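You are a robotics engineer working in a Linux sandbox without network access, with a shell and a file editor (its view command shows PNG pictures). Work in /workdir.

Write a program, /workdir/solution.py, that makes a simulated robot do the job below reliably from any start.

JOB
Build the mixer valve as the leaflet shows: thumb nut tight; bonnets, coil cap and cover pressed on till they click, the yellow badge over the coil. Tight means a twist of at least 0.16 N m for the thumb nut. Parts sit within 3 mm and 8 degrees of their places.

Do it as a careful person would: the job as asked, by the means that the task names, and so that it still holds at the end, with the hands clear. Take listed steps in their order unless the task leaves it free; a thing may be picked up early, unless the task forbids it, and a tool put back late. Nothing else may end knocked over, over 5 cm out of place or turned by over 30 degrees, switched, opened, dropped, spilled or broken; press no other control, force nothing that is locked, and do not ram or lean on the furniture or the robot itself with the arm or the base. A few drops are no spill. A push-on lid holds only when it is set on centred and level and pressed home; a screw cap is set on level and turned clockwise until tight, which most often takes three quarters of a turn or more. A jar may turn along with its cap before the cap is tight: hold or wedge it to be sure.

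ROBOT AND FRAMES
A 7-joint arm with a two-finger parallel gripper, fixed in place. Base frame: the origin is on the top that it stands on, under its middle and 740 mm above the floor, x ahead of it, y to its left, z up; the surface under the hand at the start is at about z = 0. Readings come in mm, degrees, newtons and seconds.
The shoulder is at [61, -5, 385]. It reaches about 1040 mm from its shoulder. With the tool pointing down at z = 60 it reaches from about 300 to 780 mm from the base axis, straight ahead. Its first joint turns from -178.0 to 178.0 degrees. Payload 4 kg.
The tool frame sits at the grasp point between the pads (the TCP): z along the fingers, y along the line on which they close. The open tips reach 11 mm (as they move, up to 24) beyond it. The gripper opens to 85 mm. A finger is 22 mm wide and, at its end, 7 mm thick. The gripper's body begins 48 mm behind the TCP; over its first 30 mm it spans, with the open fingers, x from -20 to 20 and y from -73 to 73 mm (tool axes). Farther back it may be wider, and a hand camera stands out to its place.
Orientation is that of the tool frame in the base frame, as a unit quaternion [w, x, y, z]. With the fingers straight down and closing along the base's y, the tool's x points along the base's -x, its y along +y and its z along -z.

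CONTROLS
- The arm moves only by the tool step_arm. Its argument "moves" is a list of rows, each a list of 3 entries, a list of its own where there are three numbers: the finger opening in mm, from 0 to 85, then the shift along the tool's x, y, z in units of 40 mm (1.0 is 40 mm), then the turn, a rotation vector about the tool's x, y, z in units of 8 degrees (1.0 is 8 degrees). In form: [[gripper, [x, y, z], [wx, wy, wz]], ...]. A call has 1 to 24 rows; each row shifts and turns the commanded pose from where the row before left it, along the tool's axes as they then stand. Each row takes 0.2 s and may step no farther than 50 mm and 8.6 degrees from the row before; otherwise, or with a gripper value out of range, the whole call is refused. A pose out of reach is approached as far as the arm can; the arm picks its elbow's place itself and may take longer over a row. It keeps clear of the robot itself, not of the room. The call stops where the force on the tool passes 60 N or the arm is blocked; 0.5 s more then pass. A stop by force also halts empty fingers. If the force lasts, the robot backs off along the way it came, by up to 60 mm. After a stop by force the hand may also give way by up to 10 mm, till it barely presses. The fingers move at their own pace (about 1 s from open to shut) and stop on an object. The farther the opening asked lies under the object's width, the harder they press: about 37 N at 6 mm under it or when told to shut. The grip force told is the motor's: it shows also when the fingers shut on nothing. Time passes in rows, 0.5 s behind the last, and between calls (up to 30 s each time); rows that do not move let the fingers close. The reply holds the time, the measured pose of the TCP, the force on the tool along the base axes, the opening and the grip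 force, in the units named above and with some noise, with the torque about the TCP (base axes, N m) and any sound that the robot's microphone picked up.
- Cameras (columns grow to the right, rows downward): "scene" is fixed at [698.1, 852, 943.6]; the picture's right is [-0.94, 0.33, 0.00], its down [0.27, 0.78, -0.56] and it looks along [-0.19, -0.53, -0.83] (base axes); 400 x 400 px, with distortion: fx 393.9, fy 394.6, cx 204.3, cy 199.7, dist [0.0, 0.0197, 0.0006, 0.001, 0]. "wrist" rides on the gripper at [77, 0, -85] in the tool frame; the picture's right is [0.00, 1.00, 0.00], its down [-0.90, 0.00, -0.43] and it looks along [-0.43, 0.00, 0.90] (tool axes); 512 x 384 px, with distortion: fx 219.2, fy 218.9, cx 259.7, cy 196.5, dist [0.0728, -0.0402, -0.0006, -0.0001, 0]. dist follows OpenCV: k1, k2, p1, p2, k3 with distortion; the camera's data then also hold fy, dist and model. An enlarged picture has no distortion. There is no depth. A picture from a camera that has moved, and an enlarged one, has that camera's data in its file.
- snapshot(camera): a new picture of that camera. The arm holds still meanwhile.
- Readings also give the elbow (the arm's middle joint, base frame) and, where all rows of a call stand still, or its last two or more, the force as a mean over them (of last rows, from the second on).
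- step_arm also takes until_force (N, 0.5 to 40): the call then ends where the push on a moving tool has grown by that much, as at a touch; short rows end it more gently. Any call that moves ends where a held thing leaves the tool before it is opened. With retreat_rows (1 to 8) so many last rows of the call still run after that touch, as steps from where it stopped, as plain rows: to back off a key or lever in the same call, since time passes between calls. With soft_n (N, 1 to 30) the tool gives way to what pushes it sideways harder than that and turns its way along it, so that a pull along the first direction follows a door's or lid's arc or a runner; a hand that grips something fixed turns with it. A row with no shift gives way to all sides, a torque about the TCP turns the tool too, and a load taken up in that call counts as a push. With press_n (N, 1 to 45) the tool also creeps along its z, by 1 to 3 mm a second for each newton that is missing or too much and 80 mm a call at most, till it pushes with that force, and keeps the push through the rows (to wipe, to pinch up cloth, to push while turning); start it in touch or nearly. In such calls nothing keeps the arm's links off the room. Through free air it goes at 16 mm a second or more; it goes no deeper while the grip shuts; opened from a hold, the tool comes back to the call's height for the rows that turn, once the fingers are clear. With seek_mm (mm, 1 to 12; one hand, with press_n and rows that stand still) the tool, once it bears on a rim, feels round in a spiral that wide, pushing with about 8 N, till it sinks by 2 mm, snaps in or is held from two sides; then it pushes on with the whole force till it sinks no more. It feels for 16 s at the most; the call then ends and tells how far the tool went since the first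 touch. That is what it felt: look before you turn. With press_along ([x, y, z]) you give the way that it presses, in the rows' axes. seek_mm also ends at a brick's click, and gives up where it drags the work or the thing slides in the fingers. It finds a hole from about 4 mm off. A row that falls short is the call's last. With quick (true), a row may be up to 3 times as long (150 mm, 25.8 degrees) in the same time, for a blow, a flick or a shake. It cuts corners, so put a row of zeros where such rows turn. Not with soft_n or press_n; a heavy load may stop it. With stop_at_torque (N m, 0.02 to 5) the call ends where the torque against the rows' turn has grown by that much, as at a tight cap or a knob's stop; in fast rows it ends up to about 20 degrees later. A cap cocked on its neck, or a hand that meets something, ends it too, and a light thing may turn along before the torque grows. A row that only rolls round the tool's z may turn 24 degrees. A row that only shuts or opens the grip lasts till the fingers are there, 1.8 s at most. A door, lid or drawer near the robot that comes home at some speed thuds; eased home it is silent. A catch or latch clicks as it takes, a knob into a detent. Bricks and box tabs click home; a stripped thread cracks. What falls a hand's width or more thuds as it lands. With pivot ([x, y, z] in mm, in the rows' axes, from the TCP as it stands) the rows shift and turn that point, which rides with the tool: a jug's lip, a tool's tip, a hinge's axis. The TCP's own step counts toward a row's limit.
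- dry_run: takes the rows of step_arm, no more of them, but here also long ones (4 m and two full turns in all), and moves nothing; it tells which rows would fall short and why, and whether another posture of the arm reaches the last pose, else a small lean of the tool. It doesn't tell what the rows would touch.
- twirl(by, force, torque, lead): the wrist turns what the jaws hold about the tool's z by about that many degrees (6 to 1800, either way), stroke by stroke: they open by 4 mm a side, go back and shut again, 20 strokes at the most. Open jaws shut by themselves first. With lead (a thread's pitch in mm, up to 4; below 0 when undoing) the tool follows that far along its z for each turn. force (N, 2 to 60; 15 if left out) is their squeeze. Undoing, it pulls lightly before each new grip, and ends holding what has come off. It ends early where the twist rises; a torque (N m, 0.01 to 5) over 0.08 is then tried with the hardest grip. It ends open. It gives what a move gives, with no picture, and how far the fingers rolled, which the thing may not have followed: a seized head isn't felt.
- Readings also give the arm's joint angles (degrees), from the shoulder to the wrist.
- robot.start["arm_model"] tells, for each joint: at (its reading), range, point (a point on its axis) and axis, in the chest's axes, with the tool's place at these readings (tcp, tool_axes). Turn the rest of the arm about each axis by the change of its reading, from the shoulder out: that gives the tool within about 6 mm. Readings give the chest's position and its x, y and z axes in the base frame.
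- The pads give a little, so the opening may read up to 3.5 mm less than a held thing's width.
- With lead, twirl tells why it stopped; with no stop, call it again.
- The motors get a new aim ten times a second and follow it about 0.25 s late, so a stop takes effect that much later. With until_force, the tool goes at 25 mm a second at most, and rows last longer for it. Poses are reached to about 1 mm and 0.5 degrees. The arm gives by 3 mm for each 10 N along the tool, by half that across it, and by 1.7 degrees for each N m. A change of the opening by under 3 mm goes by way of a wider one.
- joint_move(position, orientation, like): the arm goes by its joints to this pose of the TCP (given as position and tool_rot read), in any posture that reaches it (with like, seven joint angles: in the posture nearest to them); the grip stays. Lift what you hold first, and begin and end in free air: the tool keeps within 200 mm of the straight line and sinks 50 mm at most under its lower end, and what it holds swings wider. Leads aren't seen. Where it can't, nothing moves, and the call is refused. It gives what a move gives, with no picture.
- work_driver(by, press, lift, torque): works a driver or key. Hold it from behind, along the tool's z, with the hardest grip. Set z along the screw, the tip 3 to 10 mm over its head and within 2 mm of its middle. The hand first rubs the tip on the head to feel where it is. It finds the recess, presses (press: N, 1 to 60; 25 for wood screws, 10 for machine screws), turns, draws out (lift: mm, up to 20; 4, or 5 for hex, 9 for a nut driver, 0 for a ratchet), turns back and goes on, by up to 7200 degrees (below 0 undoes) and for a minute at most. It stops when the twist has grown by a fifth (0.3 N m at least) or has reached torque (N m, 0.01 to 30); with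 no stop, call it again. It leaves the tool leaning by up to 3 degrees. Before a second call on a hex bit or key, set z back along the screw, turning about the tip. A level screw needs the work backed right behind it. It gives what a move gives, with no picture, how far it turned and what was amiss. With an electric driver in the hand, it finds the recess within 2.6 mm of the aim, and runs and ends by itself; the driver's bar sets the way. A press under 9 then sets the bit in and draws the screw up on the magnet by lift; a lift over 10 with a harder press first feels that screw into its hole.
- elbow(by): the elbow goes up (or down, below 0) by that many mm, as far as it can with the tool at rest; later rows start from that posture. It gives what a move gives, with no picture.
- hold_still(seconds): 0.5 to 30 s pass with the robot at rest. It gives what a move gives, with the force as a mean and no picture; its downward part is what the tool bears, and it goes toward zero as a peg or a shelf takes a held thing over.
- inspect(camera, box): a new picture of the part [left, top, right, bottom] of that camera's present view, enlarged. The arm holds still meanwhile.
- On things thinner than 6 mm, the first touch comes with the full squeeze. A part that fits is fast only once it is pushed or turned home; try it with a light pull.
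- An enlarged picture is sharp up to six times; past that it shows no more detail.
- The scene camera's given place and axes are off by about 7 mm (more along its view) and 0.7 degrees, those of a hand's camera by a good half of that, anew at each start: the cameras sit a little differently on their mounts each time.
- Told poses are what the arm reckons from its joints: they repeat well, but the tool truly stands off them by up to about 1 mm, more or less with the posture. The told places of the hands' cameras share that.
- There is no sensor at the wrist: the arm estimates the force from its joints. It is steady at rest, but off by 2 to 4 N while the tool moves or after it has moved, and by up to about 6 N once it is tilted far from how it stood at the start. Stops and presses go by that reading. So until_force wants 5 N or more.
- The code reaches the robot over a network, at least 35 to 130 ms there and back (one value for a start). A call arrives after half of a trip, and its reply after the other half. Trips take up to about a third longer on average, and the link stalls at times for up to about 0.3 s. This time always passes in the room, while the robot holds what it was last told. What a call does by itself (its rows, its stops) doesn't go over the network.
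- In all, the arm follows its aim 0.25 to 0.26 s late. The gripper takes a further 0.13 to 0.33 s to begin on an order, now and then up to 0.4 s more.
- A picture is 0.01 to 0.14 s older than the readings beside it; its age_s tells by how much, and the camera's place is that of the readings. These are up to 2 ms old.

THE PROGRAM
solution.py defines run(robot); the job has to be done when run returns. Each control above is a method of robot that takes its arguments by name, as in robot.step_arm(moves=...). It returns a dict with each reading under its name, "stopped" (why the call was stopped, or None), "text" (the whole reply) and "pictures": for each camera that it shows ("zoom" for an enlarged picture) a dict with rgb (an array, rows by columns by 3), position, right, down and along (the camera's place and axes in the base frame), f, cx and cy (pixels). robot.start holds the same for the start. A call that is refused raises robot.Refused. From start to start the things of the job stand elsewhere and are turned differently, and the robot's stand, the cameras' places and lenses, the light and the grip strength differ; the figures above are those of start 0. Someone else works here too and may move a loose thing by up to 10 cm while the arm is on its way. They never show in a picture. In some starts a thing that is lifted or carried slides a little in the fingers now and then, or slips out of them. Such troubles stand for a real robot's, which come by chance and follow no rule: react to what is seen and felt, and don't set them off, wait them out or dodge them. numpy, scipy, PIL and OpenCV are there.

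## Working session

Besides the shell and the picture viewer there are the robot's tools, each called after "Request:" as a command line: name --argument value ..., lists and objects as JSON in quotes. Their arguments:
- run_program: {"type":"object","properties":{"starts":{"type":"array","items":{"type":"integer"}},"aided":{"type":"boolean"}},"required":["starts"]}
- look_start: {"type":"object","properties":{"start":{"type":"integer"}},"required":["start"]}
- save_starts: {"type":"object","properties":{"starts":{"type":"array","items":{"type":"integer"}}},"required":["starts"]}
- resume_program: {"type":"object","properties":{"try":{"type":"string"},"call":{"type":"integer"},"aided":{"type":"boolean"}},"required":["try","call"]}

Start 0 reads:
time: 0.0
position: [520.2, -156.4, 369.3]
tool_rot: [0.001, 0.0, 1.0, 0.0]
contact_force: [0.0, 0.0, 0.0]
wrist_torque: [0.0, 0.0, 0.0]
width: 85.1
gripper_force: 0.0
joint angles: [10.1, 30.6, 48.2, 81.1, -22.8, 78.4, -141.4]
elbow: [276.1, 30.8, 745.1]
chest position: [0.2, -0.2, 384.8]
chest axes: [[1.0, 0.0, 0.0], [0.0, 1.0, 0.0], [0.0, 0.0, 1.0]]
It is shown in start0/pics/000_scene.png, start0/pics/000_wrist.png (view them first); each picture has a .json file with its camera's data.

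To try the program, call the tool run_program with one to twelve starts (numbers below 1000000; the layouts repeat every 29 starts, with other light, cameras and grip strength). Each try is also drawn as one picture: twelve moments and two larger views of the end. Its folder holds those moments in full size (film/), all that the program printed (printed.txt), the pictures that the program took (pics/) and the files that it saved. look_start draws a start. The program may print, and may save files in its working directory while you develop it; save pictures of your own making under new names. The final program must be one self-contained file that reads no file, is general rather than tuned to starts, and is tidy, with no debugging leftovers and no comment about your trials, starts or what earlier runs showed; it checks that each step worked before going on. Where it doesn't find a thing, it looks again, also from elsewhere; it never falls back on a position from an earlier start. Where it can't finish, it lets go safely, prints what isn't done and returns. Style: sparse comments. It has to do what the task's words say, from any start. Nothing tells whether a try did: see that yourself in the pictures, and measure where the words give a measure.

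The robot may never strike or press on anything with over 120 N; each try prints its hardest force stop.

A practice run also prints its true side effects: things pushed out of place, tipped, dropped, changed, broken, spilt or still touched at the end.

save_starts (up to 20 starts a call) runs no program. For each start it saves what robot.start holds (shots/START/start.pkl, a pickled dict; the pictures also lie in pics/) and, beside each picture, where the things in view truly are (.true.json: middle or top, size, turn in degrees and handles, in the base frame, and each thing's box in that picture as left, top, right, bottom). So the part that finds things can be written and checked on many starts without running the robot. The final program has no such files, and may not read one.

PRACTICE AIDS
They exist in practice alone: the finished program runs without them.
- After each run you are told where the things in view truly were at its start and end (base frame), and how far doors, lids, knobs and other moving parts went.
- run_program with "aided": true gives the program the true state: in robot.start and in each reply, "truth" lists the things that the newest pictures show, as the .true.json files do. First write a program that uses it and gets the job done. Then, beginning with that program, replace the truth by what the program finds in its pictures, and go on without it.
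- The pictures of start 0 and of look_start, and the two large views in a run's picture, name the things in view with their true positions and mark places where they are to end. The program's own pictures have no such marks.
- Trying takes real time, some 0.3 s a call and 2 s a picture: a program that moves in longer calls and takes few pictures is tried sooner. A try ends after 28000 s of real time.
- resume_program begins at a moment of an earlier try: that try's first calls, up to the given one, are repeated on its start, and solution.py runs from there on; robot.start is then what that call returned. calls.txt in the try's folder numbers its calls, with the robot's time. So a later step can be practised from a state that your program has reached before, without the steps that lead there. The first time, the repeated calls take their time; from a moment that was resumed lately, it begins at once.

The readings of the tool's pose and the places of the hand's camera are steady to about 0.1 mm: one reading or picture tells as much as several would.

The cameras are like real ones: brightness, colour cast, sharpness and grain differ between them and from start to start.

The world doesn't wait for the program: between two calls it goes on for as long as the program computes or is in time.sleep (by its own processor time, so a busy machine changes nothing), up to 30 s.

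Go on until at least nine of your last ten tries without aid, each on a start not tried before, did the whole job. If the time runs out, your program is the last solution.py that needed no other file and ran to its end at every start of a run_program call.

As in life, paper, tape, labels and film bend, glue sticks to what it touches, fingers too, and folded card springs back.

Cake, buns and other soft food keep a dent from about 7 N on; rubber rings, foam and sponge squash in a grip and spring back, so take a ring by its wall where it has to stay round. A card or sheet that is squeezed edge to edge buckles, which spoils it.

```bash
cd /workdir; ls -laR . | head -50; cat start0/pics/*.json; nproc; python3 -c "import cv2, scipy, numpy; print(cv2.__version__, scipy.__version__, numpy.__version__)"; pip list 2>/dev/null
```

```text
.:
total 16
drwxr-xr-x  4 agent agent 4096 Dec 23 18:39 .
drwxr-xr-x 22 root  root  4096 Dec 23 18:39 ..
drwxr-xr-x  2 agent agent 4096 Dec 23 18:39 pics
drwxr-xr-x  3 agent agent 4096 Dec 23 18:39 start0

./pics:
total 8
drwxr-xr-x 2 agent agent 4096 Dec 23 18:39 .
drwxr-xr-x 4 agent agent 4096 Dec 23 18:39 ..

./start0:
total 12
drwxr-xr-x 3 agent agent 4096 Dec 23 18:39 .
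drwxr-xr-x 4 agent agent 4096 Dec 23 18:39 ..
drwxr-xr-x 2 agent agent 4096 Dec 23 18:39 pics

./start0/pics:
total 552
drwxr-xr-x 2 agent agent   4096 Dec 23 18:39 .
drwxr-xr-x 3 agent agent   4096 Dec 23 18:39 ..
-rw-r--r-- 1 agent agent    266 Jan  1  1970 000_scene.json
-rw-r--r-- 1 agent agent 258871 Jan  1  1970 000_scene.png
-rw-r--r-- 1 agent agent    272 Jan  1  1970 000_wrist.json
-rw-r--r-- 1 agent agent 286430 Jan  1  1970 000_wrist.png
{"position": [698.1, 852.0, 943.6], "right": [-0.9442, 0.3293, 0.0], "down": [0.2723, 0.7809, -0.5622], "along": [-0.1851, -0.5308, -0.827], "f": 393.9, "cx": 204.3, "cy": 199.7, "fy": 394.6, "dist": [0.0, 0.0197, 0.0006, 0.001, 0], "model": "radial", "age_s": 0.03}{"position": [443.9, -156.3, 454.3], "right": [0.0009, 1.0, 0.0015], "down": [0.9021, -0.0015, 0.4315], "along": [0.4316, 0.001, -0.9021], "f": 219.2, "cx": 259.7, "cy": 196.5, "fy": 218.9, "dist": [0.0728, -0.0402, -0.0006, -0.0001, 0], "model": "radial", "age_s": 0.052}2
4.12.0 1.16.1 2.3.5
```

View /workdir/start0/pics/000_scene.png

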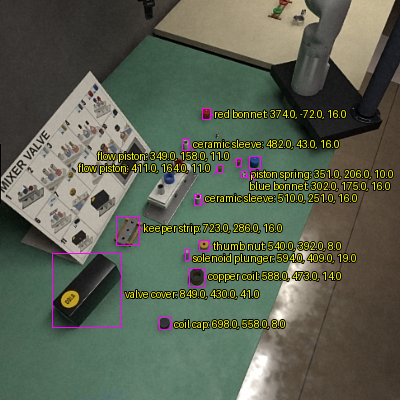

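View /workdir/start0/pics/000_wrist.png

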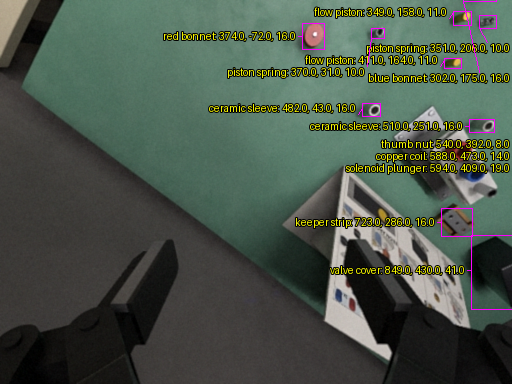

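Request:
save_starts --starts '[0,1,2,3,4,5,6,7,8,9,10,11,12,13,14,15,16,17,18,19]'

```text
shots/0: start.pkl, pics/000_scene.true.json, pics/000_wrist.true.json
shots/1: start.pkl, pics/000_scene.true.json, pics/000_wrist.true.json
shots/2: start.pkl, pics/000_scene.true.json, pics/000_wrist.true.json
shots/3: start.pkl, pics/000_scene.true.json, pics/000_wrist.true.json
shots/4: start.pkl, pics/000_scene.true.json, pics/000_wrist.true.json
shots/5: start.pkl, pics/000_scene.true.json, pics/000_wrist.true.json
shots/6: start.pkl, pics/000_scene.true.json, pics/000_wrist.true.json
shots/7: start.pkl, pics/000_scene.true.json, pics/000_wrist.true.json
shots/8: start.pkl, pics/000_scene.true.json, pics/000_wrist.true.json
shots/9: start.pkl, pics/000_scene.true.json, pics/000_wrist.true.json
shots/10: start.pkl, pics/000_scene.true.json, pics/000_wrist.true.json
shots/11: start.pkl, pics/000_scene.true.json, pics/000_wrist.true.json
shots/12: start.pkl, pics/000_scene.true.json, pics/000_wrist.true.json
shots/13: start.pkl, pics/000_scene.true.json, pics/000_wrist.true.json
shots/14: start.pkl, pics/000_scene.true.json, pics/000_wrist.true.json
shots/15: start.pkl, pics/000_scene.true.json, pics/000_wrist.true.json
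shots/16: start.pkl, pics/000_scene.true.json, pics/000_wrist.true.json
shots/17: start.pkl, pics/000_scene.true.json, pics/000_wrist.true.json
shots/18: start.pkl, pics/000_scene.true.json, pics/000_wrist.true.json
shots/19: start.pkl, pics/000_scene.true.json, pics/000_wrist.true.json
```

Request:
save_starts --starts '[20,21,22,23,24,25,26,27,28]'

```text
shots/20: start.pkl, pics/000_scene.true.json, pics/000_wrist.true.json
shots/21: start.pkl, pics/000_scene.true.json, pics/000_wrist.true.json
shots/22: start.pkl, pics/000_scene.true.json, pics/000_wrist.true.json
shots/23: start.pkl, pics/000_scene.true.json, pics/000_wrist.true.json
shots/24: start.pkl, pics/000_scene.true.json, pics/000_wrist.true.json
shots/25: start.pkl, pics/000_scene.true.json, pics/000_wrist.true.json
shots/26: start.pkl, pics/000_scene.true.json, pics/000_wrist.true.json
shots/27: start.pkl, pics/000_scene.true.json, pics/000_wrist.true.json
shots/28: start.pkl, pics/000_scene.true.json, pics/000_wrist.true.json
```

Request:
look_start --start 1

```text
time: 0.0
position: [416.5, 151.5, 335.2]
tool_rot: [0.001, 0.001, 1.0, 0.0]
contact_force: [0.0, 0.0, 0.0]
wrist_torque: [0.0, 0.0, 0.0]
width: 85.2
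gripper_force: 0.0
joint angles: [-13.3, 22.0, -49.0, 101.5, 18.2, 64.7, 138.4]
elbow: [207.1, -41.9, 777.0]
chest position: [0.2, -0.1, 384.8]
chest axes: [[1.0, 0.0, 0.0], [0.0, 1.0, 0.0], [0.0, 0.0, 1.0]]
pictures: runs/003_start1/pics/000_scene.png, runs/003_start1/pics/000_wrist.png
```

```bash
cd /workdir; cat shots/0/pics/000_scene.true.json; echo; python3 -c "
import pickle
s=pickle.load(open('shots/0/start.pkl','rb'))
for k,v in s.items():
    if k=='pictures':
        for c,p in v.items(): print(c,{a:(b if a!='rgb' else b.shape) for a,b in p.items()})
    else: print(k,v)
"
```

```text
{"time_s": 0.0, "things": [{"name": "ceramic sleeve", "centre": [510.0, 251.0, 16.0], "size": [19.0, 19.0, 31.0], "yaw": -171.0, "tilt": 0, "foot_top_z": [0.0, 31.0], "box": [194, 194, 201, 205]}, {"name": "flow piston", "centre": [349.0, 158.0, 11.0], "size": [12.0, 12.0, 22.0], "yaw": -171.0, "tilt": 0, "foot_top_z": [0.0, 22.0], "box": [236, 158, 241, 166]}, {"name": "piston spring", "centre": [351.0, 206.0, 10.0], "size": [12.0, 12.0, 19.0], "yaw": -100.0, "tilt": 0, "foot_top_z": [0.0, 19.0], "box": [241, 171, 246, 177]}, {"name": "ceramic sleeve", "centre": [482.0, 43.0, 16.0], "size": [19.0, 19.0, 31.0], "yaw": -143.0, "tilt": 0, "foot_top_z": [0.0, 31.0], "box": [182, 139, 189, 150]}, {"name": "flow piston", "centre": [411.0, 164.0, 11.0], "size": [12.0, 12.0, 22.0], "yaw": -106.0, "tilt": 0, "foot_top_z": [0.0, 22.0], "box": [217, 165, 222, 172]}, {"name": "piston spring", "centre": [370.0, 31.0, 10.0], "size": [12.0, 12.0, 19.0], "yaw": -141.0, "tilt": 0, "foot_top_z": [0.0, 19.0]}, {"name": "keeper strip", "centre": [723.0, 286.0, 16.0], "size": [84.0, 26.0, 3.0], "yaw": -130.0, "tilt": 0, "foot_top_z": [14.0, 17.0], "box": [116, 216, 139, 245]}, {"name": "solenoid plunger",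 "centre": [594.0, 409.0, 19.0], "size": [12.0, 12.0, 38.0], "yaw": -170.0, "tilt": 0, "foot_top_z": [0.0, 38.0], "box": [185, 249, 189, 260]}, {"name": "copper coil", "centre": [588.0, 473.0, 14.0], "size": [36.0, 36.0, 27.0], "yaw": -160.0, "tilt": 0, "foot_top_z": [0.0, 27.0], "box": [189, 268, 204, 286]}, {"name": "blue bonnet", "centre": [302.0, 175.0, 16.0], "size": [29.0, 29.0, 31.0], "yaw": -114.0, "tilt": 0, "foot_top_z": [0.0, 31.0], "box": [249, 156, 260, 168]}, {"name": "red bonnet", "centre": [374.0, -72.0, 16.0], "size": [29.0, 29.0, 31.0], "yaw": -113.0, "tilt": 0, "foot_top_z": [0.0, 31.0], "box": [202, 108, 210, 119]}, {"name": "thumb nut", "centre": [540.0, 392.0, 8.0], "size": [26.0, 26.0, 15.0], "yaw": -117.0, "tilt": 0, "foot_top_z": [0.0, 15.0], "box": [199, 240, 209, 250]}, {"name": "coil cap", "centre": [698.0, 558.0, 8.0], "size": [25.0, 25.0, 15.0], "yaw": -164.0, "tilt": 0, "foot_top_z": [0.0, 15.0], "box": [159, 317, 170, 329]}, {"name": "valve cover", "centre": [849.0, 430.0, 41.0], "size": [156.0, 58.0, 81.0], "yaw": -144.0, "tilt": 0, "foot_top_z": [0.0, 81.0], "box": [52, 253, 121, 327]}]}
stopped None
text time: 0.0
position: [520.2, -156.4, 369.3]
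tool_rot: [0.001, 0.0, 1.0, 0.0]
contact_force: [0.0, 0.0, 0.0]
wrist_torque: [0.0, 0.0, 0.0]
width: 85.1
gripper_force: 0.0
joint angles: [10.1, 30.6, 48.2, 81.1, -22.8, 78.4, -141.4]
elbow: [276.1, 30.8, 745.1]
chest position: [0.2, -0.2, 384.8]
chest axes: [[1.0, 0.0, 0.0], [0.0, 1.0, 0.0], [0.0, 0.0, 1.0]]
time 0.0
position [520.2, -156.4, 369.3]
tool_rot [0.001, 0.0, 1.0, 0.0]
contact_force [0.0, 0.0, 0.0]
wrist_torque [0.0, 0.0, 0.0]
width 85.1
gripper_force 0.0
joint angles [10.1, 30.6, 48.2, 81.1, -22.8, 78.4, -141.4]
elbow [276.1, 30.8, 745.1]
chest position [0.2, -0.2, 384.8]
chest axes [[1.0, 0.0, 0.0], [0.0, 1.0, 0.0], [0.0, 0.0, 1.0]]
scene {'position': array([698.1, 852. , 943.6]), 'right': array([-0.9442,  0.3293,  0.    ]), 'down': array([ 0.2723,  0.7809, -0.5622]), 'along': array([-0.1851, -0.5308, -0.827 ]), 'f': 393.9, 'cx': 204.3, 'cy': 199.7, 'fy': 394.6, 'dist': array([0.    , 0.0197, 0.0006, 0.001 , 0.    ]), 'model': 'radial', 'age_s': 0.03, 'rgb': (400, 400, 3)}
wrist {'position': array([ 443.9, -156.3,  454.3]), 'right': array([9.0e-04, 1.0e+00, 1.5e-03]), 'down': array([ 0.9021, -0.0015,  0.4315]), 'along': array([ 0.4316,  0.001 , -0.9021]), 'f': 219.2, 'cx': 259.7, 'cy': 196.5, 'fy': 218.9, 'dist': array([ 0.0728, -0.0402, -0.0006, -0.0001,  0.    ]), 'model': 'radial', 'age_s': 0.052, 'rgb': (384, 512, 3)}
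arm_model {'at': [10.08, 30.56, 48.2, 81.07, -22.82, 78.37, -141.36], 'range': [[-175.0, 175.0], [-126.0, 126.0], [-175.0, 175.0], [2.0, 145.0], [-175.0, 175.0], [-117.0, 117.0], [-175.0, 175.0]], 'point': [[60.0, 0.0, -128.3], [60.9, -5.3, 0.0], [167.4, 7.1, 181.2], [276.0, 30.8, 359.9], [438.7, -91.9, 315.6], [519.8, -156.6, 294.3], [520.1, -156.4, 126.8]], 'axis': [[0.0, 0.0, 1.0], [-0.175, 0.9846, 0.0], [-0.5006, -0.089, -0.8611], [0.5154, 0.7685, -0.3791], [-0.7648, 0.6121, 0.2011], [0.625, 0.7806, 0.0009], [-0.0009, -0.0003, 1.0]], 'slides': [False, False, False, False, False, False, False], 'tcp': [520.2, -156.4, -15.2], 'tool_axes': [[-1.0, 0.0008, -0.0009], [0.0008, 1.0, 0.0003], [0.0009, 0.0003, -1.0]]}
```

View /workdir/runs/003_start1/pics/000_scene.png

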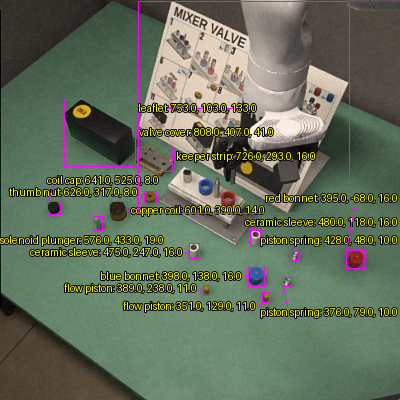

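```bash
cd /workdir; python3 -c "
import json,pickle,numpy as np
for s in range(29):
    st=pickle.load(open(f'shots/{s}/start.pkl','rb'))
    print('==',s,st['position'],st['pictures']['scene']['position'],st['pictures']['scene']['f'],st['pictures']['wrist']['f'])
    seen={}
    for c in ['scene','wrist']:
        for t in json.load(open(f'shots/{s}/pics/000_{c}.true.json'))['things']:
            seen[(t['name'],tuple(t['centre']))]=t
    print('   ',' | '.join(f\"{t['name']} {[int(v) for v in t['centre'][:2]]}\"+(f\" y{int(t['yaw'])}\" if t['size'][0]!=t['size'][1] else '') for k,t in sorted(seen.items())))
    if s in (1,2):
        for t in seen.values(): print(t)
"
python3 -c "
from PIL import Image
for k,rng in enumerate([range(0,15),range(15,29)]):
    im=Image.new('RGB',(2000,1200))
    for i,s in enumerate(rng):
        im.paste(Image.open(f'/workdir/shots/{s}/pics/000_scene.png'),(400*(i%5),400*(i//5)))
    im.save(f'/workdir/pics/all{k}.png')
"
```

```text
== 0 [520.2, -156.4, 369.3] [698.1 852.  943.6] 393.9 219.2
    blue bonnet [302, 175] | ceramic sleeve [482, 43] | ceramic sleeve [510, 251] | coil cap [698, 558] | copper coil [588, 473] | flow piston [349, 158] | flow piston [411, 164] | keeper strip [723, 286] y-130 | piston spring [351, 206] | piston spring [370, 31] | red bonnet [374, -72] | solenoid plunger [594, 409] | thumb nut [540, 392] | valve cover [849, 430] y-144
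== 1 [416.5, 151.5, 335.2] [ -3.3 324.7 932.6] 509.3 219.2
    blue bonnet [398, 138] | ceramic sleeve [475, 247] | ceramic sleeve [480, 118] | coil cap [641, 525] | copper coil [601, 390] | flow piston [351, 129] | flow piston [389, 238] | keeper strip [726, 293] y-136 | leaflet [753, 103] y-137 | piston spring [376, 79] | piston spring [428, 48] | red bonnet [395, -68] | solenoid plunger [576, 433] | thumb nut [626, 317] | valve cover [808, 407] y-137
{'name': 'ceramic sleeve', 'centre': [475.0, 247.0, 16.0], 'size': [19.0, 19.0, 31.0], 'yaw': -108.0, 'tilt': 0, 'foot_top_z': [0.0, 31.0], 'box': [305, 162, 318, 176]}
{'name': 'flow piston', 'centre': [389.0, 238.0, 11.0], 'size': [12.0, 12.0, 22.0], 'yaw': -140.0, 'tilt': 0, 'foot_top_z': [0.0, 22.0], 'box': [307, 116, 316, 124]}
{'name': 'piston spring', 'centre': [376.0, 79.0, 10.0], 'size': [12.0, 12.0, 19.0], 'yaw': -157.0, 'tilt': 0, 'foot_top_z': [0.0, 19.0], 'box': [216, 108, 225, 117]}
{'name': 'ceramic sleeve', 'centre': [480.0, 118.0, 16.0], 'size': [19.0, 19.0, 31.0], 'yaw': -119.0, 'tilt': 0, 'foot_top_z': [0.0, 31.0], 'box': [239, 164, 249, 178]}
{'name': 'flow piston', 'centre': [351.0, 129.0, 11.0], 'size': [12.0, 12.0, 22.0], 'yaw': -139.0, 'tilt': 0, 'foot_top_z': [0.0, 22.0], 'box': [244, 93, 252, 100]}
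{'name': 'piston spring', 'centre': [428.0, 48.0, 10.0], 'size': [12.0, 12.0, 19.0], 'yaw': -111.0, 'tilt': 0, 'foot_top_z': [0.0, 19.0], 'box': [201, 139, 210, 147]}
{'name': 'keeper strip', 'centre': [726.0, 293.0, 16.0], 'size': [84.0, 26.0, 3.0], 'yaw': -136.0, 'tilt': 0, 'foot_top_z': [14.0, 17.0], 'box': [305, 255, 336, 281]}
{'name': 'solenoid plunger', 'centre': [576.0, 433.0, 19.0], 'size': [12.0, 12.0, 38.0], 'yaw': -154.0, 'tilt': 0, 'foot_top_z': [0.0, 38.0], 'box': [391, 209, 407, 222]}
{'name': 'copper coil', 'centre': [601.0, 390.0, 14.0], 'size': [36.0, 36.0, 27.0], 'yaw': -113.0, 'tilt': 0, 'foot_top_z': [0.0, 27.0], 'box': [362, 214, 385, 235]}
{'name': 'blue bonnet', 'centre': [398.0, 138.0, 16.0], 'size': [29.0, 29.0, 31.0], 'yaw': -149.0, 'tilt': 0, 'foot_top_z': [0.0, 31.0], 'box': [245, 116, 263, 135]}
{'name': 'red bonnet', 'centre': [395.0, -68.0, 16.0], 'size': [29.0, 29.0, 31.0], 'yaw': -124.0, 'tilt': 0, 'foot_top_z': [0.0, 31.0], 'box': [123, 113, 148, 132]}
{'name': 'thumb nut', 'centre': [626.0, 317.0, 8.0], 'size': [26.0, 26.0, 15.0], 'yaw': -135.0, 'tilt': 0, 'foot_top_z': [0.0, 15.0], 'box': [330, 227, 342, 239]}
{'name': 'coil cap', 'centre': [641.0, 525.0, 8.0], 'size': [25.0, 25.0, 15.0], 'yaw': -104.0, 'tilt': 0, 'foot_top_z': [0.0, 15.0], 'box': [422, 232, 439, 245]}
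{'name': 'valve cover', 'centre': [808.0, 407.0, 41.0], 'size': [156.0, 58.0, 81.0], 'yaw': -137.0, 'tilt': 0, 'foot_top_z': [0.0, 81.0], 'box': [333, 271, 388, 340]}
{'name': 'leaflet', 'centre': [753.0, 103.0, 133.0], 'size': [420.0, 193.0, 265.0], 'yaw': -137.0, 'tilt': 0, 'foot_top_z': [0.0, 265.0], 'box': [83, 193, 325, 390]}
== 2 [413.1, 104.0, 321.0] [-249.4  361.1  637.9] 521.6 219.2
    blue bonnet [297, 184] | ceramic sleeve [465, 202] | ceramic sleeve [536, 72] | coil cap [766, 471] | copper coil [597, 430] | flow piston [400, 127] | flow piston [561, 101] | keeper strip [733, 276] y-135 | piston spring [351, 96] | piston spring [474, 4] | red bonnet [502, -72] | solenoid plunger [674, 387] | thumb nut [525, 281] | valve cover [867, 357] y-145
{'name': 'ceramic sleeve', 'centre': [465.0, 202.0, 16.0], 'size': [19.0, 19.0, 31.0], 'yaw': -124.0, 'tilt': 0, 'foot_top_z': [0.0, 31.0], 'box': [305, 158, 319, 173]}
{'name': 'flow piston', 'centre': [561.0, 101.0, 11.0], 'size': [12.0, 12.0, 22.0], 'yaw': -140.0, 'tilt': 0, 'foot_top_z': [0.0, 22.0], 'box': [253, 205, 260, 215]}
{'name': 'piston spring', 'centre': [351.0, 96.0, 10.0], 'size': [12.0, 12.0, 19.0], 'yaw': -122.0, 'tilt': 0, 'foot_top_z': [0.0, 19.0], 'box': [249, 92, 257, 100]}
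{'name': 'ceramic sleeve', 'centre': [536.0, 72.0, 16.0], 'size': [19.0, 19.0, 31.0], 'yaw': -97.0, 'tilt': 0, 'foot_top_z': [0.0, 31.0], 'box': [236, 193, 247, 208]}
{'name': 'flow piston', 'centre': [400.0, 127.0, 11.0], 'size': [12.0, 12.0, 22.0], 'yaw': -171.0, 'tilt': 0, 'foot_top_z': [0.0, 22.0], 'box': [267, 123, 275, 132]}
{'name': 'piston spring', 'centre': [474.0, 4.0, 10.0], 'size': [12.0, 12.0, 19.0], 'yaw': -142.0, 'tilt': 0, 'foot_top_z': [0.0, 19.0], 'box': [200, 164, 209, 174]}
{'name': 'keeper strip', 'centre': [733.0, 276.0, 16.0], 'size': [84.0, 26.0, 3.0], 'yaw': -135.0, 'tilt': 0, 'foot_top_z': [14.0, 17.0], 'box': [317, 264, 346, 289]}
{'name': 'solenoid plunger', 'centre': [674.0, 387.0, 19.0], 'size': [12.0, 12.0, 38.0], 'yaw': -159.0, 'tilt': 0, 'foot_top_z': [0.0, 38.0], 'box': [383, 250, 396, 266]}
{'name': 'copper coil', 'centre': [597.0, 430.0, 14.0], 'size': [36.0, 36.0, 27.0], 'yaw': -122.0, 'tilt': 0, 'foot_top_z': [0.0, 27.0], 'box': [405, 216, 432, 238]}
{'name': 'blue bonnet', 'centre': [297.0, 184.0, 16.0], 'size': [29.0, 29.0, 31.0], 'yaw': -119.0, 'tilt': 0, 'foot_top_z': [0.0, 31.0], 'box': [301, 40, 324, 66]}
{'name': 'red bonnet', 'centre': [502.0, -72.0, 16.0], 'size': [29.0, 29.0, 31.0], 'yaw': -126.0, 'tilt': 0, 'foot_top_z': [0.0, 31.0], 'box': [154, 175, 174, 194]}
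{'name': 'thumb nut', 'centre': [525.0, 281.0, 8.0], 'size': [26.0, 26.0, 15.0], 'yaw': -156.0, 'tilt': 0, 'foot_top_z': [0.0, 15.0], 'box': [341, 187, 357, 201]}
{'name': 'coil cap', 'centre': [766.0, 471.0, 8.0], 'size': [25.0, 25.0, 15.0], 'yaw': -169.0, 'tilt': 0, 'foot_top_z': [0.0, 15.0], 'box': [407, 279, 420, 290]}
{'name': 'valve cover', 'centre': [867.0, 357.0, 41.0], 'size': [156.0, 58.0, 81.0], 'yaw': -145.0, 'tilt': 0, 'foot_top_z': [0.0, 81.0], 'box': [332, 291, 381, 363]}
== 3 [517.9, -166.9, 313.4] [ 30.5 371.6 631.5] 539.8 219.2
    blue bonnet [346, -115] | ceramic sleeve [465, -336] | ceramic sleeve [479, -186] | coil cap [911, -198] | copper coil [769, -109] | flow piston [403, -86] | flow piston [433, -154] | keeper rest [662, -347] y178 | keeper strip [662, -347] y178 | leaflet [653, -493] y178 | piston spring [285, -337] | piston spring [354, -284] | red bonnet [368, -357] | solenoid plunger [680, -135] | thumb nut [686, -259] | valve cover [860, -328] y-174
== 4 [280.6, 438.9, 333.5] [  15.  -349.3  665.5] 472.4 219.2
    blue bonnet [299, 27] | ceramic sleeve [428, 186] | ceramic sleeve [559, 110] | coil cap [696, 509] | copper coil [564, 429] | flow piston [468, 196] | flow piston [469, 55] | keeper strip [710, 307] y-135 | piston spring [366, 113] | piston spring [377, 247] | red bonnet [408, 140] | solenoid plunger [575, 348] | thumb nut [520, 300] | valve cover [869, 424] y-104
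== 5 [450.8, 89.6, 399.5] [567.6 949.2 860.7] 348.9 219.2
    blue bonnet [301, 173] | ceramic sleeve [389, 150] | ceramic sleeve [563, 57] | coil cap [694, 468] | copper coil [580, 483] | flow piston [372, 99] | flow piston [446, 197] | keeper strip [742, 204] y-135 | leaflet [763, 24] y-136 | piston spring [429, 137] | piston spring [437, -58] | red bonnet [453, 61] | solenoid plunger [520, 360] | thumb nut [693, 257] | valve cover [853, 383] y-117
== 6 [479.9, 254.8, 357.1] [-179.8  485.4  723.6] 477.8 219.2
    blue bonnet [279, 103] | ceramic sleeve [429, 157] | ceramic sleeve [472, 258] | coil cap [764, 482] | copper coil [597, 463] | flow piston [400, 100] | flow piston [454, 195] | keeper rest [711, 306] y-158 | keeper strip [711, 306] y-158 | leaflet [702, -18] y-148 | piston spring [375, 209] | piston spring [420, -30] | red bonnet [340, -11] | solenoid plunger [574, 382] | thumb nut [596, 302] | valve cover [865, 428] y-117
== 7 [257.9, 353.1, 317.3] [-169.3  233.6  781.9] 539.8 219.2
    blue bonnet [356, 111] | ceramic sleeve [442, 110] | ceramic sleeve [477, 219] | coil cap [679, 506] | copper coil [611, 470] | flow piston [413, 74] | flow piston [424, 254] | keeper strip [707, 301] y-146 | piston spring [385, 153] | piston spring [478, 81] | red bonnet [422, -99] | solenoid plunger [717, 392] | valve cover [841, 382] y-151
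== 8 [443.4, 5.1, 385.2] [262.3 382.6 994.8] 486.3 219.2
    blue bonnet [385, 43] | ceramic sleeve [419, 200] | ceramic sleeve [543, 214] | coil cap [613, 548] | copper coil [525, 495] | flow piston [276, 173] | flow piston [444, 121] | keeper strip [639, 390] y-121 | leaflet [754, 109] y-131 | piston spring [344, 194] | piston spring [371, 120] | red bonnet [454, 53] | solenoid plunger [613, 305] | thumb nut [522, 401] | valve cover [783, 376] y-133
== 9 [278.0, 467.4, 311.1] [ 167.   345.6 1083.6] 538.4 219.2
    blue bonnet [310, 143] | ceramic sleeve [434, 298] | ceramic sleeve [637, 99] | coil cap [587, 473] | copper coil [649, 444] | flow piston [370, 110] | flow piston [518, -34] | keeper strip [689, 206] y-119 | piston spring [392, 230] | piston spring [451, -55] | red bonnet [375, -82] | solenoid plunger [747, 307] | thumb nut [504, 312] | valve cover [904, 353] y-127
== 10 [162.1, 389.6, 317.5] [  58.6 -420.5  477.5] 403.4 219.2
    blue bonnet [346, 180] | ceramic sleeve [433, 293] | ceramic sleeve [460, 210] | coil cap [594, 461] | copper coil [667, 487] | flow piston [355, 132] | flow piston [558, 76] | keeper strip [719, 335] y-125 | piston spring [333, 65] | piston spring [416, 150] | red bonnet [392, -34] | solenoid plunger [525, 409] | thumb nut [521, 335] | valve cover [848, 408] y-132
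== 11 [309.8, -427.1, 337.1] [103.3 102.8 943.6] 464.6 219.2
    blue bonnet [365, -307] | ceramic sleeve [416, -190] | ceramic sleeve [527, -335] | coil cap [823, -124] | copper coil [709, -120] | flow piston [358, -124] | flow piston [418, -334] | keeper strip [725, -275] y174 | leaflet [525, -492] y-176 | piston spring [268, -192] | piston spring [288, -327] | red bonnet [214, -347] | solenoid plunger [799, -257] | thumb nut [598, -74] | valve cover [890, -369] y148
== 12 [459.8, -6.2, 389.0] [577.2 907.6 913.5] 389.1 219.2
    blue bonnet [470, 67] | ceramic sleeve [412, 255] | ceramic sleeve [484, 275] | coil cap [688, 495] | copper coil [555, 401] | flow piston [369, 112] | flow piston [420, 210] | keeper strip [737, 285] y-128 | piston spring [399, 77] | piston spring [446, 101] | red bonnet [385, -34] | solenoid plunger [624, 356] | thumb nut [687, 208] | valve cover [847, 419] y-111
== 13 [430.2, 276.9, 312.9] [-155.3   50.1  712.3] 482.7 219.2
    blue bonnet [297, 55] | ceramic sleeve [441, 175] | ceramic sleeve [504, 35] | coil cap [781, 476] | copper coil [555, 409] | flow piston [401, 195] | flow piston [528, 95] | keeper rest [729, 281] y-130 | keeper strip [729, 281] y-130 | piston spring [328, 125] | piston spring [493, 78] | red bonnet [482, -13] | solenoid plunger [685, 329] | thumb nut [600, 311] | valve cover [842, 400] y-121
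== 14 [514.4, 152.6, 317.2] [-119.8   21.3  724.9] 539.8 219.2
    blue bonnet [479, -9] | ceramic sleeve [434, 139] | ceramic sleeve [507, 61] | coil cap [723, 414] | copper coil [648, 499] | flow piston [412, 232] | flow piston [538, 86] | keeper rest [758, 227] y-168 | keeper strip [758, 227] y-168 | leaflet [860, 96] y-133 | piston spring [433, -39] | piston spring [505, -49] | red bonnet [351, -59] | solenoid plunger [627, 302] | thumb nut [672, 325] | valve cover [834, 381] y-138
== 15 [457.5, 42.3, 384.7] [ 72.7  32.3 903.6] 452.5 219.2
    blue bonnet [364, 129] | ceramic sleeve [458, 195] | ceramic sleeve [514, 243] | coil cap [624, 441] | copper coil [713, 424] | flow piston [434, 80] | flow piston [549, 103] | keeper strip [721, 285] y-147 | leaflet [727, 15] y-123 | piston spring [449, -34] | piston spring [486, 8] | red bonnet [268, 48] | solenoid plunger [571, 333] | thumb nut [613, 371] | valve cover [825, 408] y-142
== 16 [244.5, 442.7, 384.1] [-328.4  332.9  453.9] 513.4 219.2
    blue bonnet [452, 39] | ceramic sleeve [405, 264] | ceramic sleeve [474, 128] | coil cap [707, 545] | copper coil [606, 499] | flow piston [381, 148] | flow piston [455, 192] | keeper strip [694, 317] y-125 | piston spring [346, 178] | piston spring [361, 10] | red bonnet [510, -36] | solenoid plunger [527, 363] | thumb nut [578, 352] | valve cover [849, 397] y-130
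== 17 [531.0, -154.9, 326.5] [413.8 851.1 851.2] 336.0 219.2
    blue bonnet [346, 144] | ceramic sleeve [399, 168] | ceramic sleeve [522, 243] | coil cap [757, 478] | copper coil [718, 434] | flow piston [414, 245] | flow piston [447, 40] | keeper strip [686, 314] y-135 | leaflet [724, 27] y-118 | piston spring [394, 65] | piston spring [410, -27] | red bonnet [303, -8] | solenoid plunger [666, 220] | thumb nut [520, 346] | valve cover [828, 397] y-149
== 18 [447.7, 190.3, 355.3] [ 26.2 551.3 832. ] 494.4 219.2
    blue bonnet [247, 162] | ceramic sleeve [330, -2] | ceramic sleeve [462, 146] | coil cap [876, 32] | copper coil [764, 45] | flow piston [313, 50] | flow piston [407, 144] | keeper strip [671, -47] y150 | piston spring [308, 86] | piston spring [366, -58] | red bonnet [200, -80] | solenoid plunger [663, 18] | thumb nut [550, 80] | valve cover [823, -143] y151
== 19 [440.9, -130.8, 406.2] [460.7 924.6 921. ] 351.8 219.2
    blue bonnet [334, 91] | ceramic sleeve [467, 96] | ceramic sleeve [507, 232] | coil cap [678, 371] | copper coil [570, 440] | flow piston [417, 107] | flow piston [424, 215] | keeper strip [726, 314] y-115 | leaflet [633, -27] y-124 | piston spring [386, -22] | piston spring [441, 158] | red bonnet [381, 134] | solenoid plunger [707, 402] | thumb nut [624, 318] | valve cover [865, 434] y-104
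== 20 [511.8, 167.5, 299.8] [-108.2  242.1  885.3] 497.6 219.2
    blue bonnet [317, 80] | ceramic sleeve [420, 256] | ceramic sleeve [529, 224] | coil cap [652, 526] | copper coil [618, 409] | flow piston [375, 200] | flow piston [546, 104] | keeper rest [710, 298] y-126 | keeper strip [710, 298] y-126 | leaflet [658, 32] y-137 | piston spring [351, 122] | piston spring [386, -11] | red bonnet [459, -121] | solenoid plunger [581, 457] | thumb nut [605, 329] | valve cover [873, 409] y-116
== 21 [448.8, 307.1, 347.9] [-225.7  482.8  660.3] 471.2 219.2
    blue bonnet [321, 53] | ceramic sleeve [431, 212] | ceramic sleeve [511, 103] | coil cap [721, 448] | copper coil [589, 404] | flow piston [366, 129] | flow piston [564, 112] | keeper rest [556, 303] y-129 | keeper strip [556, 303] y-129 | piston spring [340, 167] | piston spring [387, 96] | red bonnet [337, -20] | solenoid plunger [643, 421] | thumb nut [701, 231] | valve cover [882, 323] y-148
== 22 [493.7, 140.0, 308.0] [-149.  -269.   472.8] 368.1 219.2
    blue bonnet [285, 82] | ceramic sleeve [484, 51] | ceramic sleeve [606, 146] | coil cap [625, 452] | copper coil [708, 435] | flow piston [341, 169] | flow piston [391, 152] | keeper rest [728, 318] y-150 | keeper strip [728, 318] y-150 | leaflet [786, 19] y-121 | piston spring [454, 147] | piston spring [471, -58] | red bonnet [403, -45] | solenoid plunger [662, 361] | thumb nut [618, 330] | valve cover [890, 382] y-172
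== 23 [536.4, -87.1, 314.9] [ -52.  -270.6  643.1] 444.5 219.2
    blue bonnet [294, 81] | ceramic sleeve [434, 119] | ceramic sleeve [503, 245] | coil cap [722, 425] | copper coil [603, 433] | flow piston [428, 171] | flow piston [505, 60] | keeper strip [726, 301] y-144 | leaflet [791, 51] y-120 | piston spring [393, 96] | piston spring [492, -18] | red bonnet [320, 20] | solenoid plunger [644, 377] | thumb nut [580, 290] | valve cover [826, 417] y-136
== 24 [351.6, 331.2, 330.1] [ 730.3  572.7 1011.5] 409.5 219.2
    blue bonnet [289, 50] | ceramic sleeve [390, 215] | ceramic sleeve [504, 73] | coil cap [763, 456] | copper coil [586, 422] | flow piston [351, 121] | flow piston [386, 95] | keeper strip [712, 301] y-141 | piston spring [332, 143] | piston spring [485, 41] | red bonnet [501, -65] | solenoid plunger [535, 374] | thumb nut [635, 327] | valve cover [840, 400] y-129
== 25 [515.1, -172.7, 334.0] [553.5 919.3 727.9] 363.4 219.2
    blue bonnet [426, -53] | ceramic sleeve [485, 53] | ceramic sleeve [534, 36] | coil cap [787, 480] | copper coil [632, 466] | flow piston [494, 186] | flow piston [514, 110] | keeper strip [699, 318] y-146 | leaflet [727, -57] y-118 | piston spring [309, 173] | piston spring [367, 32] | red bonnet [463, -9] | solenoid plunger [654, 360] | thumb nut [574, 358] | valve cover [850, 405] y-154
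== 26 [500.9, -211.8, 316.8] [-159.2   82.2  785. ] 539.8 219.2
    blue bonnet [337, 123] | ceramic sleeve [407, 134] | ceramic sleeve [460, 41] | coil cap [720, 429] | copper coil [610, 397] | flow piston [410, 186] | flow piston [517, -33] | keeper strip [561, 292] y-134 | piston spring [364, 163] | piston spring [533, 50] | red bonnet [447, -75] | solenoid plunger [726, 257] | thumb nut [484, 338] | valve cover [830, 401] y-134
== 27 [418.3, 7.3, 393.9] [ -13.4 -180.1  685.3] 408.1 219.2
    blue bonnet [410, 85] | ceramic sleeve [446, 167] | ceramic sleeve [564, 102] | coil cap [755, 319] | copper coil [629, 468] | flow piston [366, 230] | flow piston [513, 54] | keeper strip [687, 201] y-126 | leaflet [704, -55] y-127 | piston spring [338, 136] | piston spring [471, 136] | red bonnet [408, -36] | solenoid plunger [700, 355] | thumb nut [528, 268] | valve cover [836, 296] y-128
== 28 [201.4, 412.5, 383.5] [-241.   413.5  640.4] 488.1 219.2
    blue bonnet [336, 210] | ceramic sleeve [406, 275] | ceramic sleeve [430, 131] | coil cap [595, 458] | copper coil [546, 419] | flow piston [414, 71] | flow piston [519, 67] | keeper strip [740, 284] y-140 | piston spring [342, 84] | piston spring [357, 131] | red bonnet [401, -51] | solenoid plunger [646, 424] | thumb nut [622, 355] | valve cover [864, 429] y-139
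```

View /workdir/pics/all0.png

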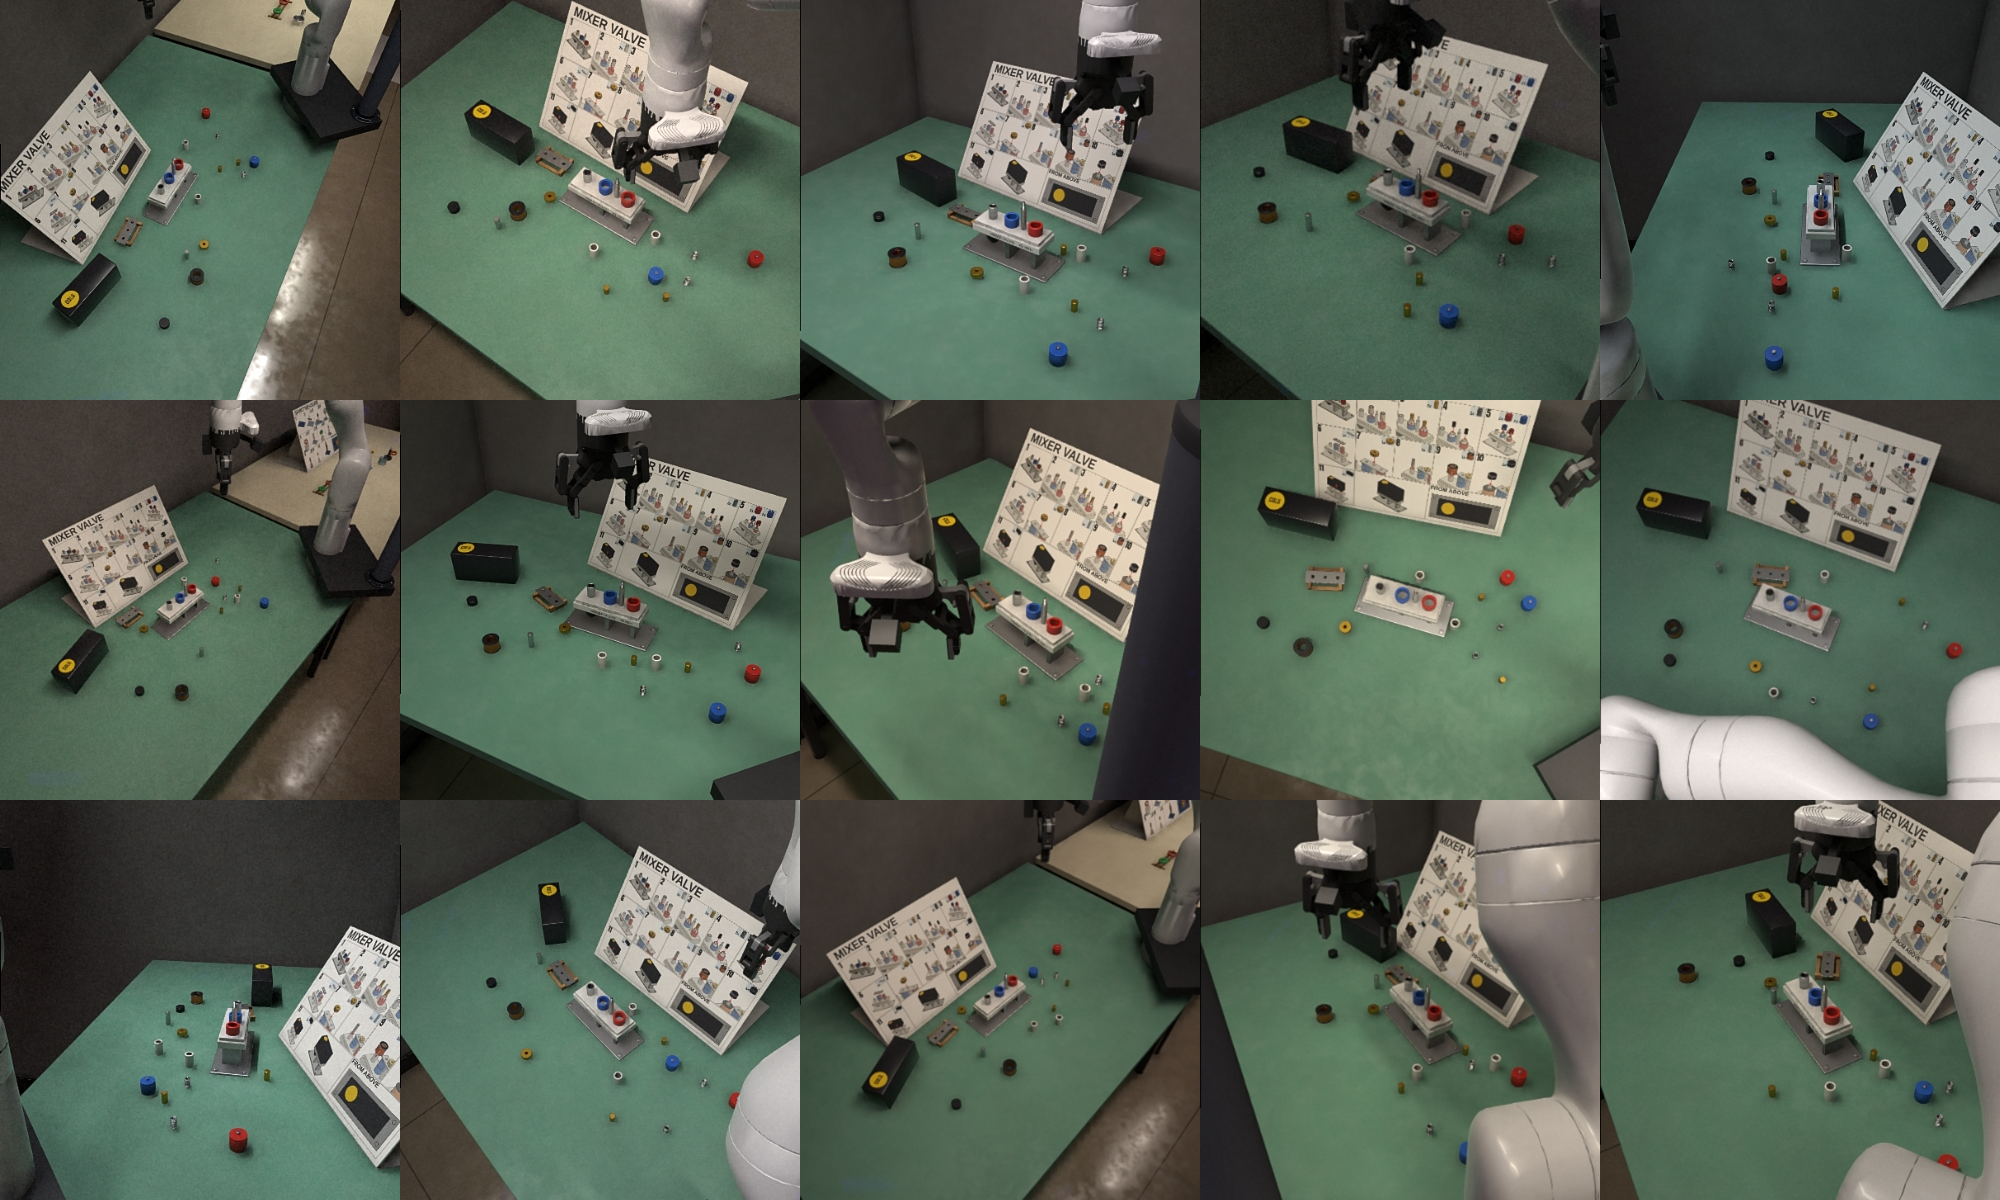

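```bash
mkdir -p /workdir/dev && cd /workdir && cat > dev/base.py <<'EOF'
import numpy as np, cv2, pickle
from scipy.spatial.transform import Rotation as Rot

def rot_of(q):
    return Rot.from_quat([q[1], q[2], q[3], q[0]]).as_matrix()

def down(yaw, pitch=0.0):
    """Tool pointing down; the camera sits toward `yaw` degrees of the TCP."""
    c, s = np.cos(np.radians(yaw)), np.sin(np.radians(yaw))
    R = np.array([[c, s, 0], [s, -c, 0], [0, 0, -1.0]])
    return R @ Rot.from_euler('y', pitch, degrees=True).as_matrix()

class Arm:
    def __init__(s, robot):
        s.r = robot; s.last = robot.start
        s.p = np.array(robot.start['position'], float); s.R = rot_of(robot.start['tool_rot']); s.g = 85
    def rows(s, p, R, g, step=45, turn=8):
        p = np.array(p, float)
        rv = Rot.from_matrix(s.R.T @ R).as_rotvec()
        n = int(max(1, np.ceil(np.linalg.norm(p - s.p) / step), np.ceil(np.degrees(np.linalg.norm(rv)) / turn)))
        out = []; Rk = s.R; d = (p - s.p) / n
        for k in range(n):
            out.append([float(g), (Rk.T @ d / 40).tolist(), (np.degrees(rv) / n / 8).tolist()])
            Rk = Rk @ Rot.from_rotvec(rv / n).as_matrix()
        s.p, s.R, s.g = p, R, g
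        return out
    def go(s, p, R=None, g=None, step=45, **kw):
        rows = s.rows(p, s.R if R is None else R, s.g if g is None else g, step)
        for i in range(0, len(rows), 24):
            s.last = s.r.step_arm(moves=rows[i:i + 24], **kw)
        return s.last
EOF
cat > dev/e1.py <<'EOF'
def run(robot):
    a = Arm(robot)
    print([t for t in robot.start['truth'] if t['name'] in ('leaflet',)])
    # leaflet at 753,103 yaw -137
    n = np.array([np.cos(np.radians(-137+270)), np.sin(np.radians(-137+270)), 0])
    print(n)
    L = np.array([753,103,133.])
    R = down(133, -20)
    along = R @ np.array([-0.43,0,0.9])
    print(along)
    cam = L - along*330
    p = cam - R @ np.array([77,0,-85])
    print(p)
    r = a.go(p, R); print(r['text']); print(r.keys(), r['pictures'].keys())
    r = robot.snapshot(camera='wrist'); print(r['text'])
    for box in ([100,60,260,180],[230,60,390,180],[100,160,260,280],[230,160,390,280]):
        r = robot.inspect(camera='wrist', box=box); print(r['text']); print({k:(v if k!='rgb' else v.shape) for k,v in r['pictures']['zoom'].items()})
EOF
cat dev/base.py dev/e1.py > solution.py
```

```text
(no output)
```

Request:
run_program --starts '[1]' --aided true

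```text
start 1: the program ran to its end; ended at 3 s after 6 calls; force stops 0; side effects: none; picture: runs/004_start1/film.png
truly, at the start (base frame, mm): ceramic sleeve middle [475.0, 247.0, 16.0], turned -108.0 degrees; flow piston middle [389.0, 238.0, 11.0], turned -140.0 degrees; piston spring middle [376.0, 79.0, 10.0], turned -157.0 degrees; ceramic sleeve middle [480.0, 118.0, 16.0], turned -119.0 degrees; flow piston middle [351.0, 129.0, 11.0], turned -139.0 degrees; piston spring middle [428.0, 48.0, 10.0], turned -111.0 degrees; keeper strip middle [726.0, 293.0, 16.0], turned -136.0 degrees; solenoid plunger middle [576.0, 433.0, 19.0], turned -154.0 degrees; copper coil middle [601.0, 390.0, 14.0], turned -113.0 degrees; blue bonnet middle [398.0, 138.0, 16.0], turned -149.0 degrees; red bonnet middle [395.0, -68.0, 16.0], turned -124.0 degrees; thumb nut middle [626.0, 317.0, 8.0], turned -135.0 degrees; coil cap middle [641.0, 525.0, 8.0], turned -104.0 degrees; valve cover middle [808.0, 407.0, 41.0], turned -137.0 degrees; leaflet middle [753.0, 103.0, 133.0], turned -137.0 degrees
truly, at the end (base frame, mm): ceramic sleeve middle [475.0, 247.0, 16.0], turned -108.0 degrees; flow piston middle [389.0, 238.0, 11.0], turned -140.0 degrees; piston spring middle [376.0, 79.0, 10.0], turned -157.0 degrees; ceramic sleeve middle [480.0, 118.0, 16.0], turned -119.0 degrees; flow piston middle [351.0, 129.0, 11.0], turned -139.0 degrees; piston spring middle [428.0, 48.0, 10.0], turned -111.0 degrees; keeper strip middle [726.0, 293.0, 16.0], turned -136.0 degrees; solenoid plunger middle [576.0, 433.0, 19.0], turned -154.0 degrees; copper coil middle [601.0, 390.0, 14.0], turned -113.0 degrees; blue bonnet middle [398.0, 138.0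, 16.0], turned -149.0 degrees; red bonnet middle [395.0, -68.0, 16.0], turned -124.0 degrees; thumb nut middle [626.0, 317.0, 8.0], turned -135.0 degrees; coil cap middle [641.0, 525.0, 8.0], turned -104.0 degrees; valve cover middle [808.0, 407.0, 41.0], turned -137.0 degrees; leaflet middle [753.0, 103.0, 133.0], turned -137.0 degrees; keeper rest middle [726.0, 293.0, 7.0], turned -136.0 degrees
[{'name': 'leaflet', 'centre': [753.0, 103.0, 133.0], 'size': [420.0, 193.0, 265.0], 'yaw': -137.0, 'tilt': 0, 'foot_top_z': [0.0, 265.0]}]
[-0.68199836  0.7313537   0.        ]
[ 0.48550505 -0.52064043 -0.6986547 ]
[661.95709168 200.63156616 310.0177283 ]
time: 2.1
position: [662.3, 201.0, 309.2]
tool_rot: [0.156, 0.392, 0.904, -0.07]
contact_force: [1.3, -2.0, 1.3]
wrist_torque: [0.23, 0.15, 0.14]
width: 85.2
gripper_force: 0.0
joint angles: [17.6, 46.9, -22.4, 59.8, 37.0, 75.3, 90.5]
elbow: [353.0, 86.9, 674.3]
joints allow a turn about the tool's z of: [310.0, -90.0]
chest position: [0.2, -0.1, 384.8]
chest axes: [[1.0, 0.0, 0.0], [0.0, 1.0, 0.0], [0.0, 0.0, 1.0]]
dict_keys(['stopped', 'text', 'time', 'position', 'tool_rot', 'contact_force', 'wrist_torque', 'width', 'gripper_force', 'joint angles', 'elbow', "joints allow a turn about the tool's z of", 'chest position', 'chest axes', 'truth', 'pictures']) dict_keys([])
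taken
3.27 times; it has an f, cx and cy of its own
{'position': array([593.5, 274.6, 362.9]), 'right': array([ 7.291e-01,  6.844e-01, -3.000e-04]), 'down': array([ 0.4802, -0.5111,  0.7129]), 'along': array([ 0.4878, -0.5198, -0.7013]), 'f': 715.7, 'cx': 509.3, 'cy': 436.4, 'age_s': 0.028, 'rgb': (384, 512, 3)}
3.25 times; it has an f, cx and cy of its own
{'position': array([593.5, 274.4, 363. ]), 'right': array([7.290e-01, 6.845e-01, 1.000e-04]), 'down': array([ 0.48  , -0.5112,  0.713 ]), 'along': array([ 0.4881, -0.5196, -0.7012]), 'f': 713.3, 'cx': 96.5, 'cy': 435.5, 'age_s': 0.024, 'rgb': (384, 512, 3)}
3.22 times; it has an f, cx and cy of its own
{'position': array([593.5, 274.4, 363.1]), 'right': array([7.289e-01, 6.846e-01, 3.000e-04]), 'down': array([ 0.48  , -0.5113,  0.7129]), 'along': array([ 0.4882, -0.5195, -0.7013]), 'f': 705.5, 'cx': 505.7, 'cy': 117.2, 'age_s': 0.05, 'rgb': (384, 512, 3)}
3.22 times; it has an f, cx and cy of its own
{'position': array([593.4, 274.3, 363.1]), 'right': array([7.289e-01, 6.846e-01, 4.000e-04]), 'down': array([ 0.48  , -0.5114,  0.7128]), 'along': array([ 0.4882, -0.5193, -0.7014]), 'f': 706.1, 'cx': 98.0, 'cy': 117.3, 'age_s': 0.032, 'rgb': (384, 512, 3)}
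```

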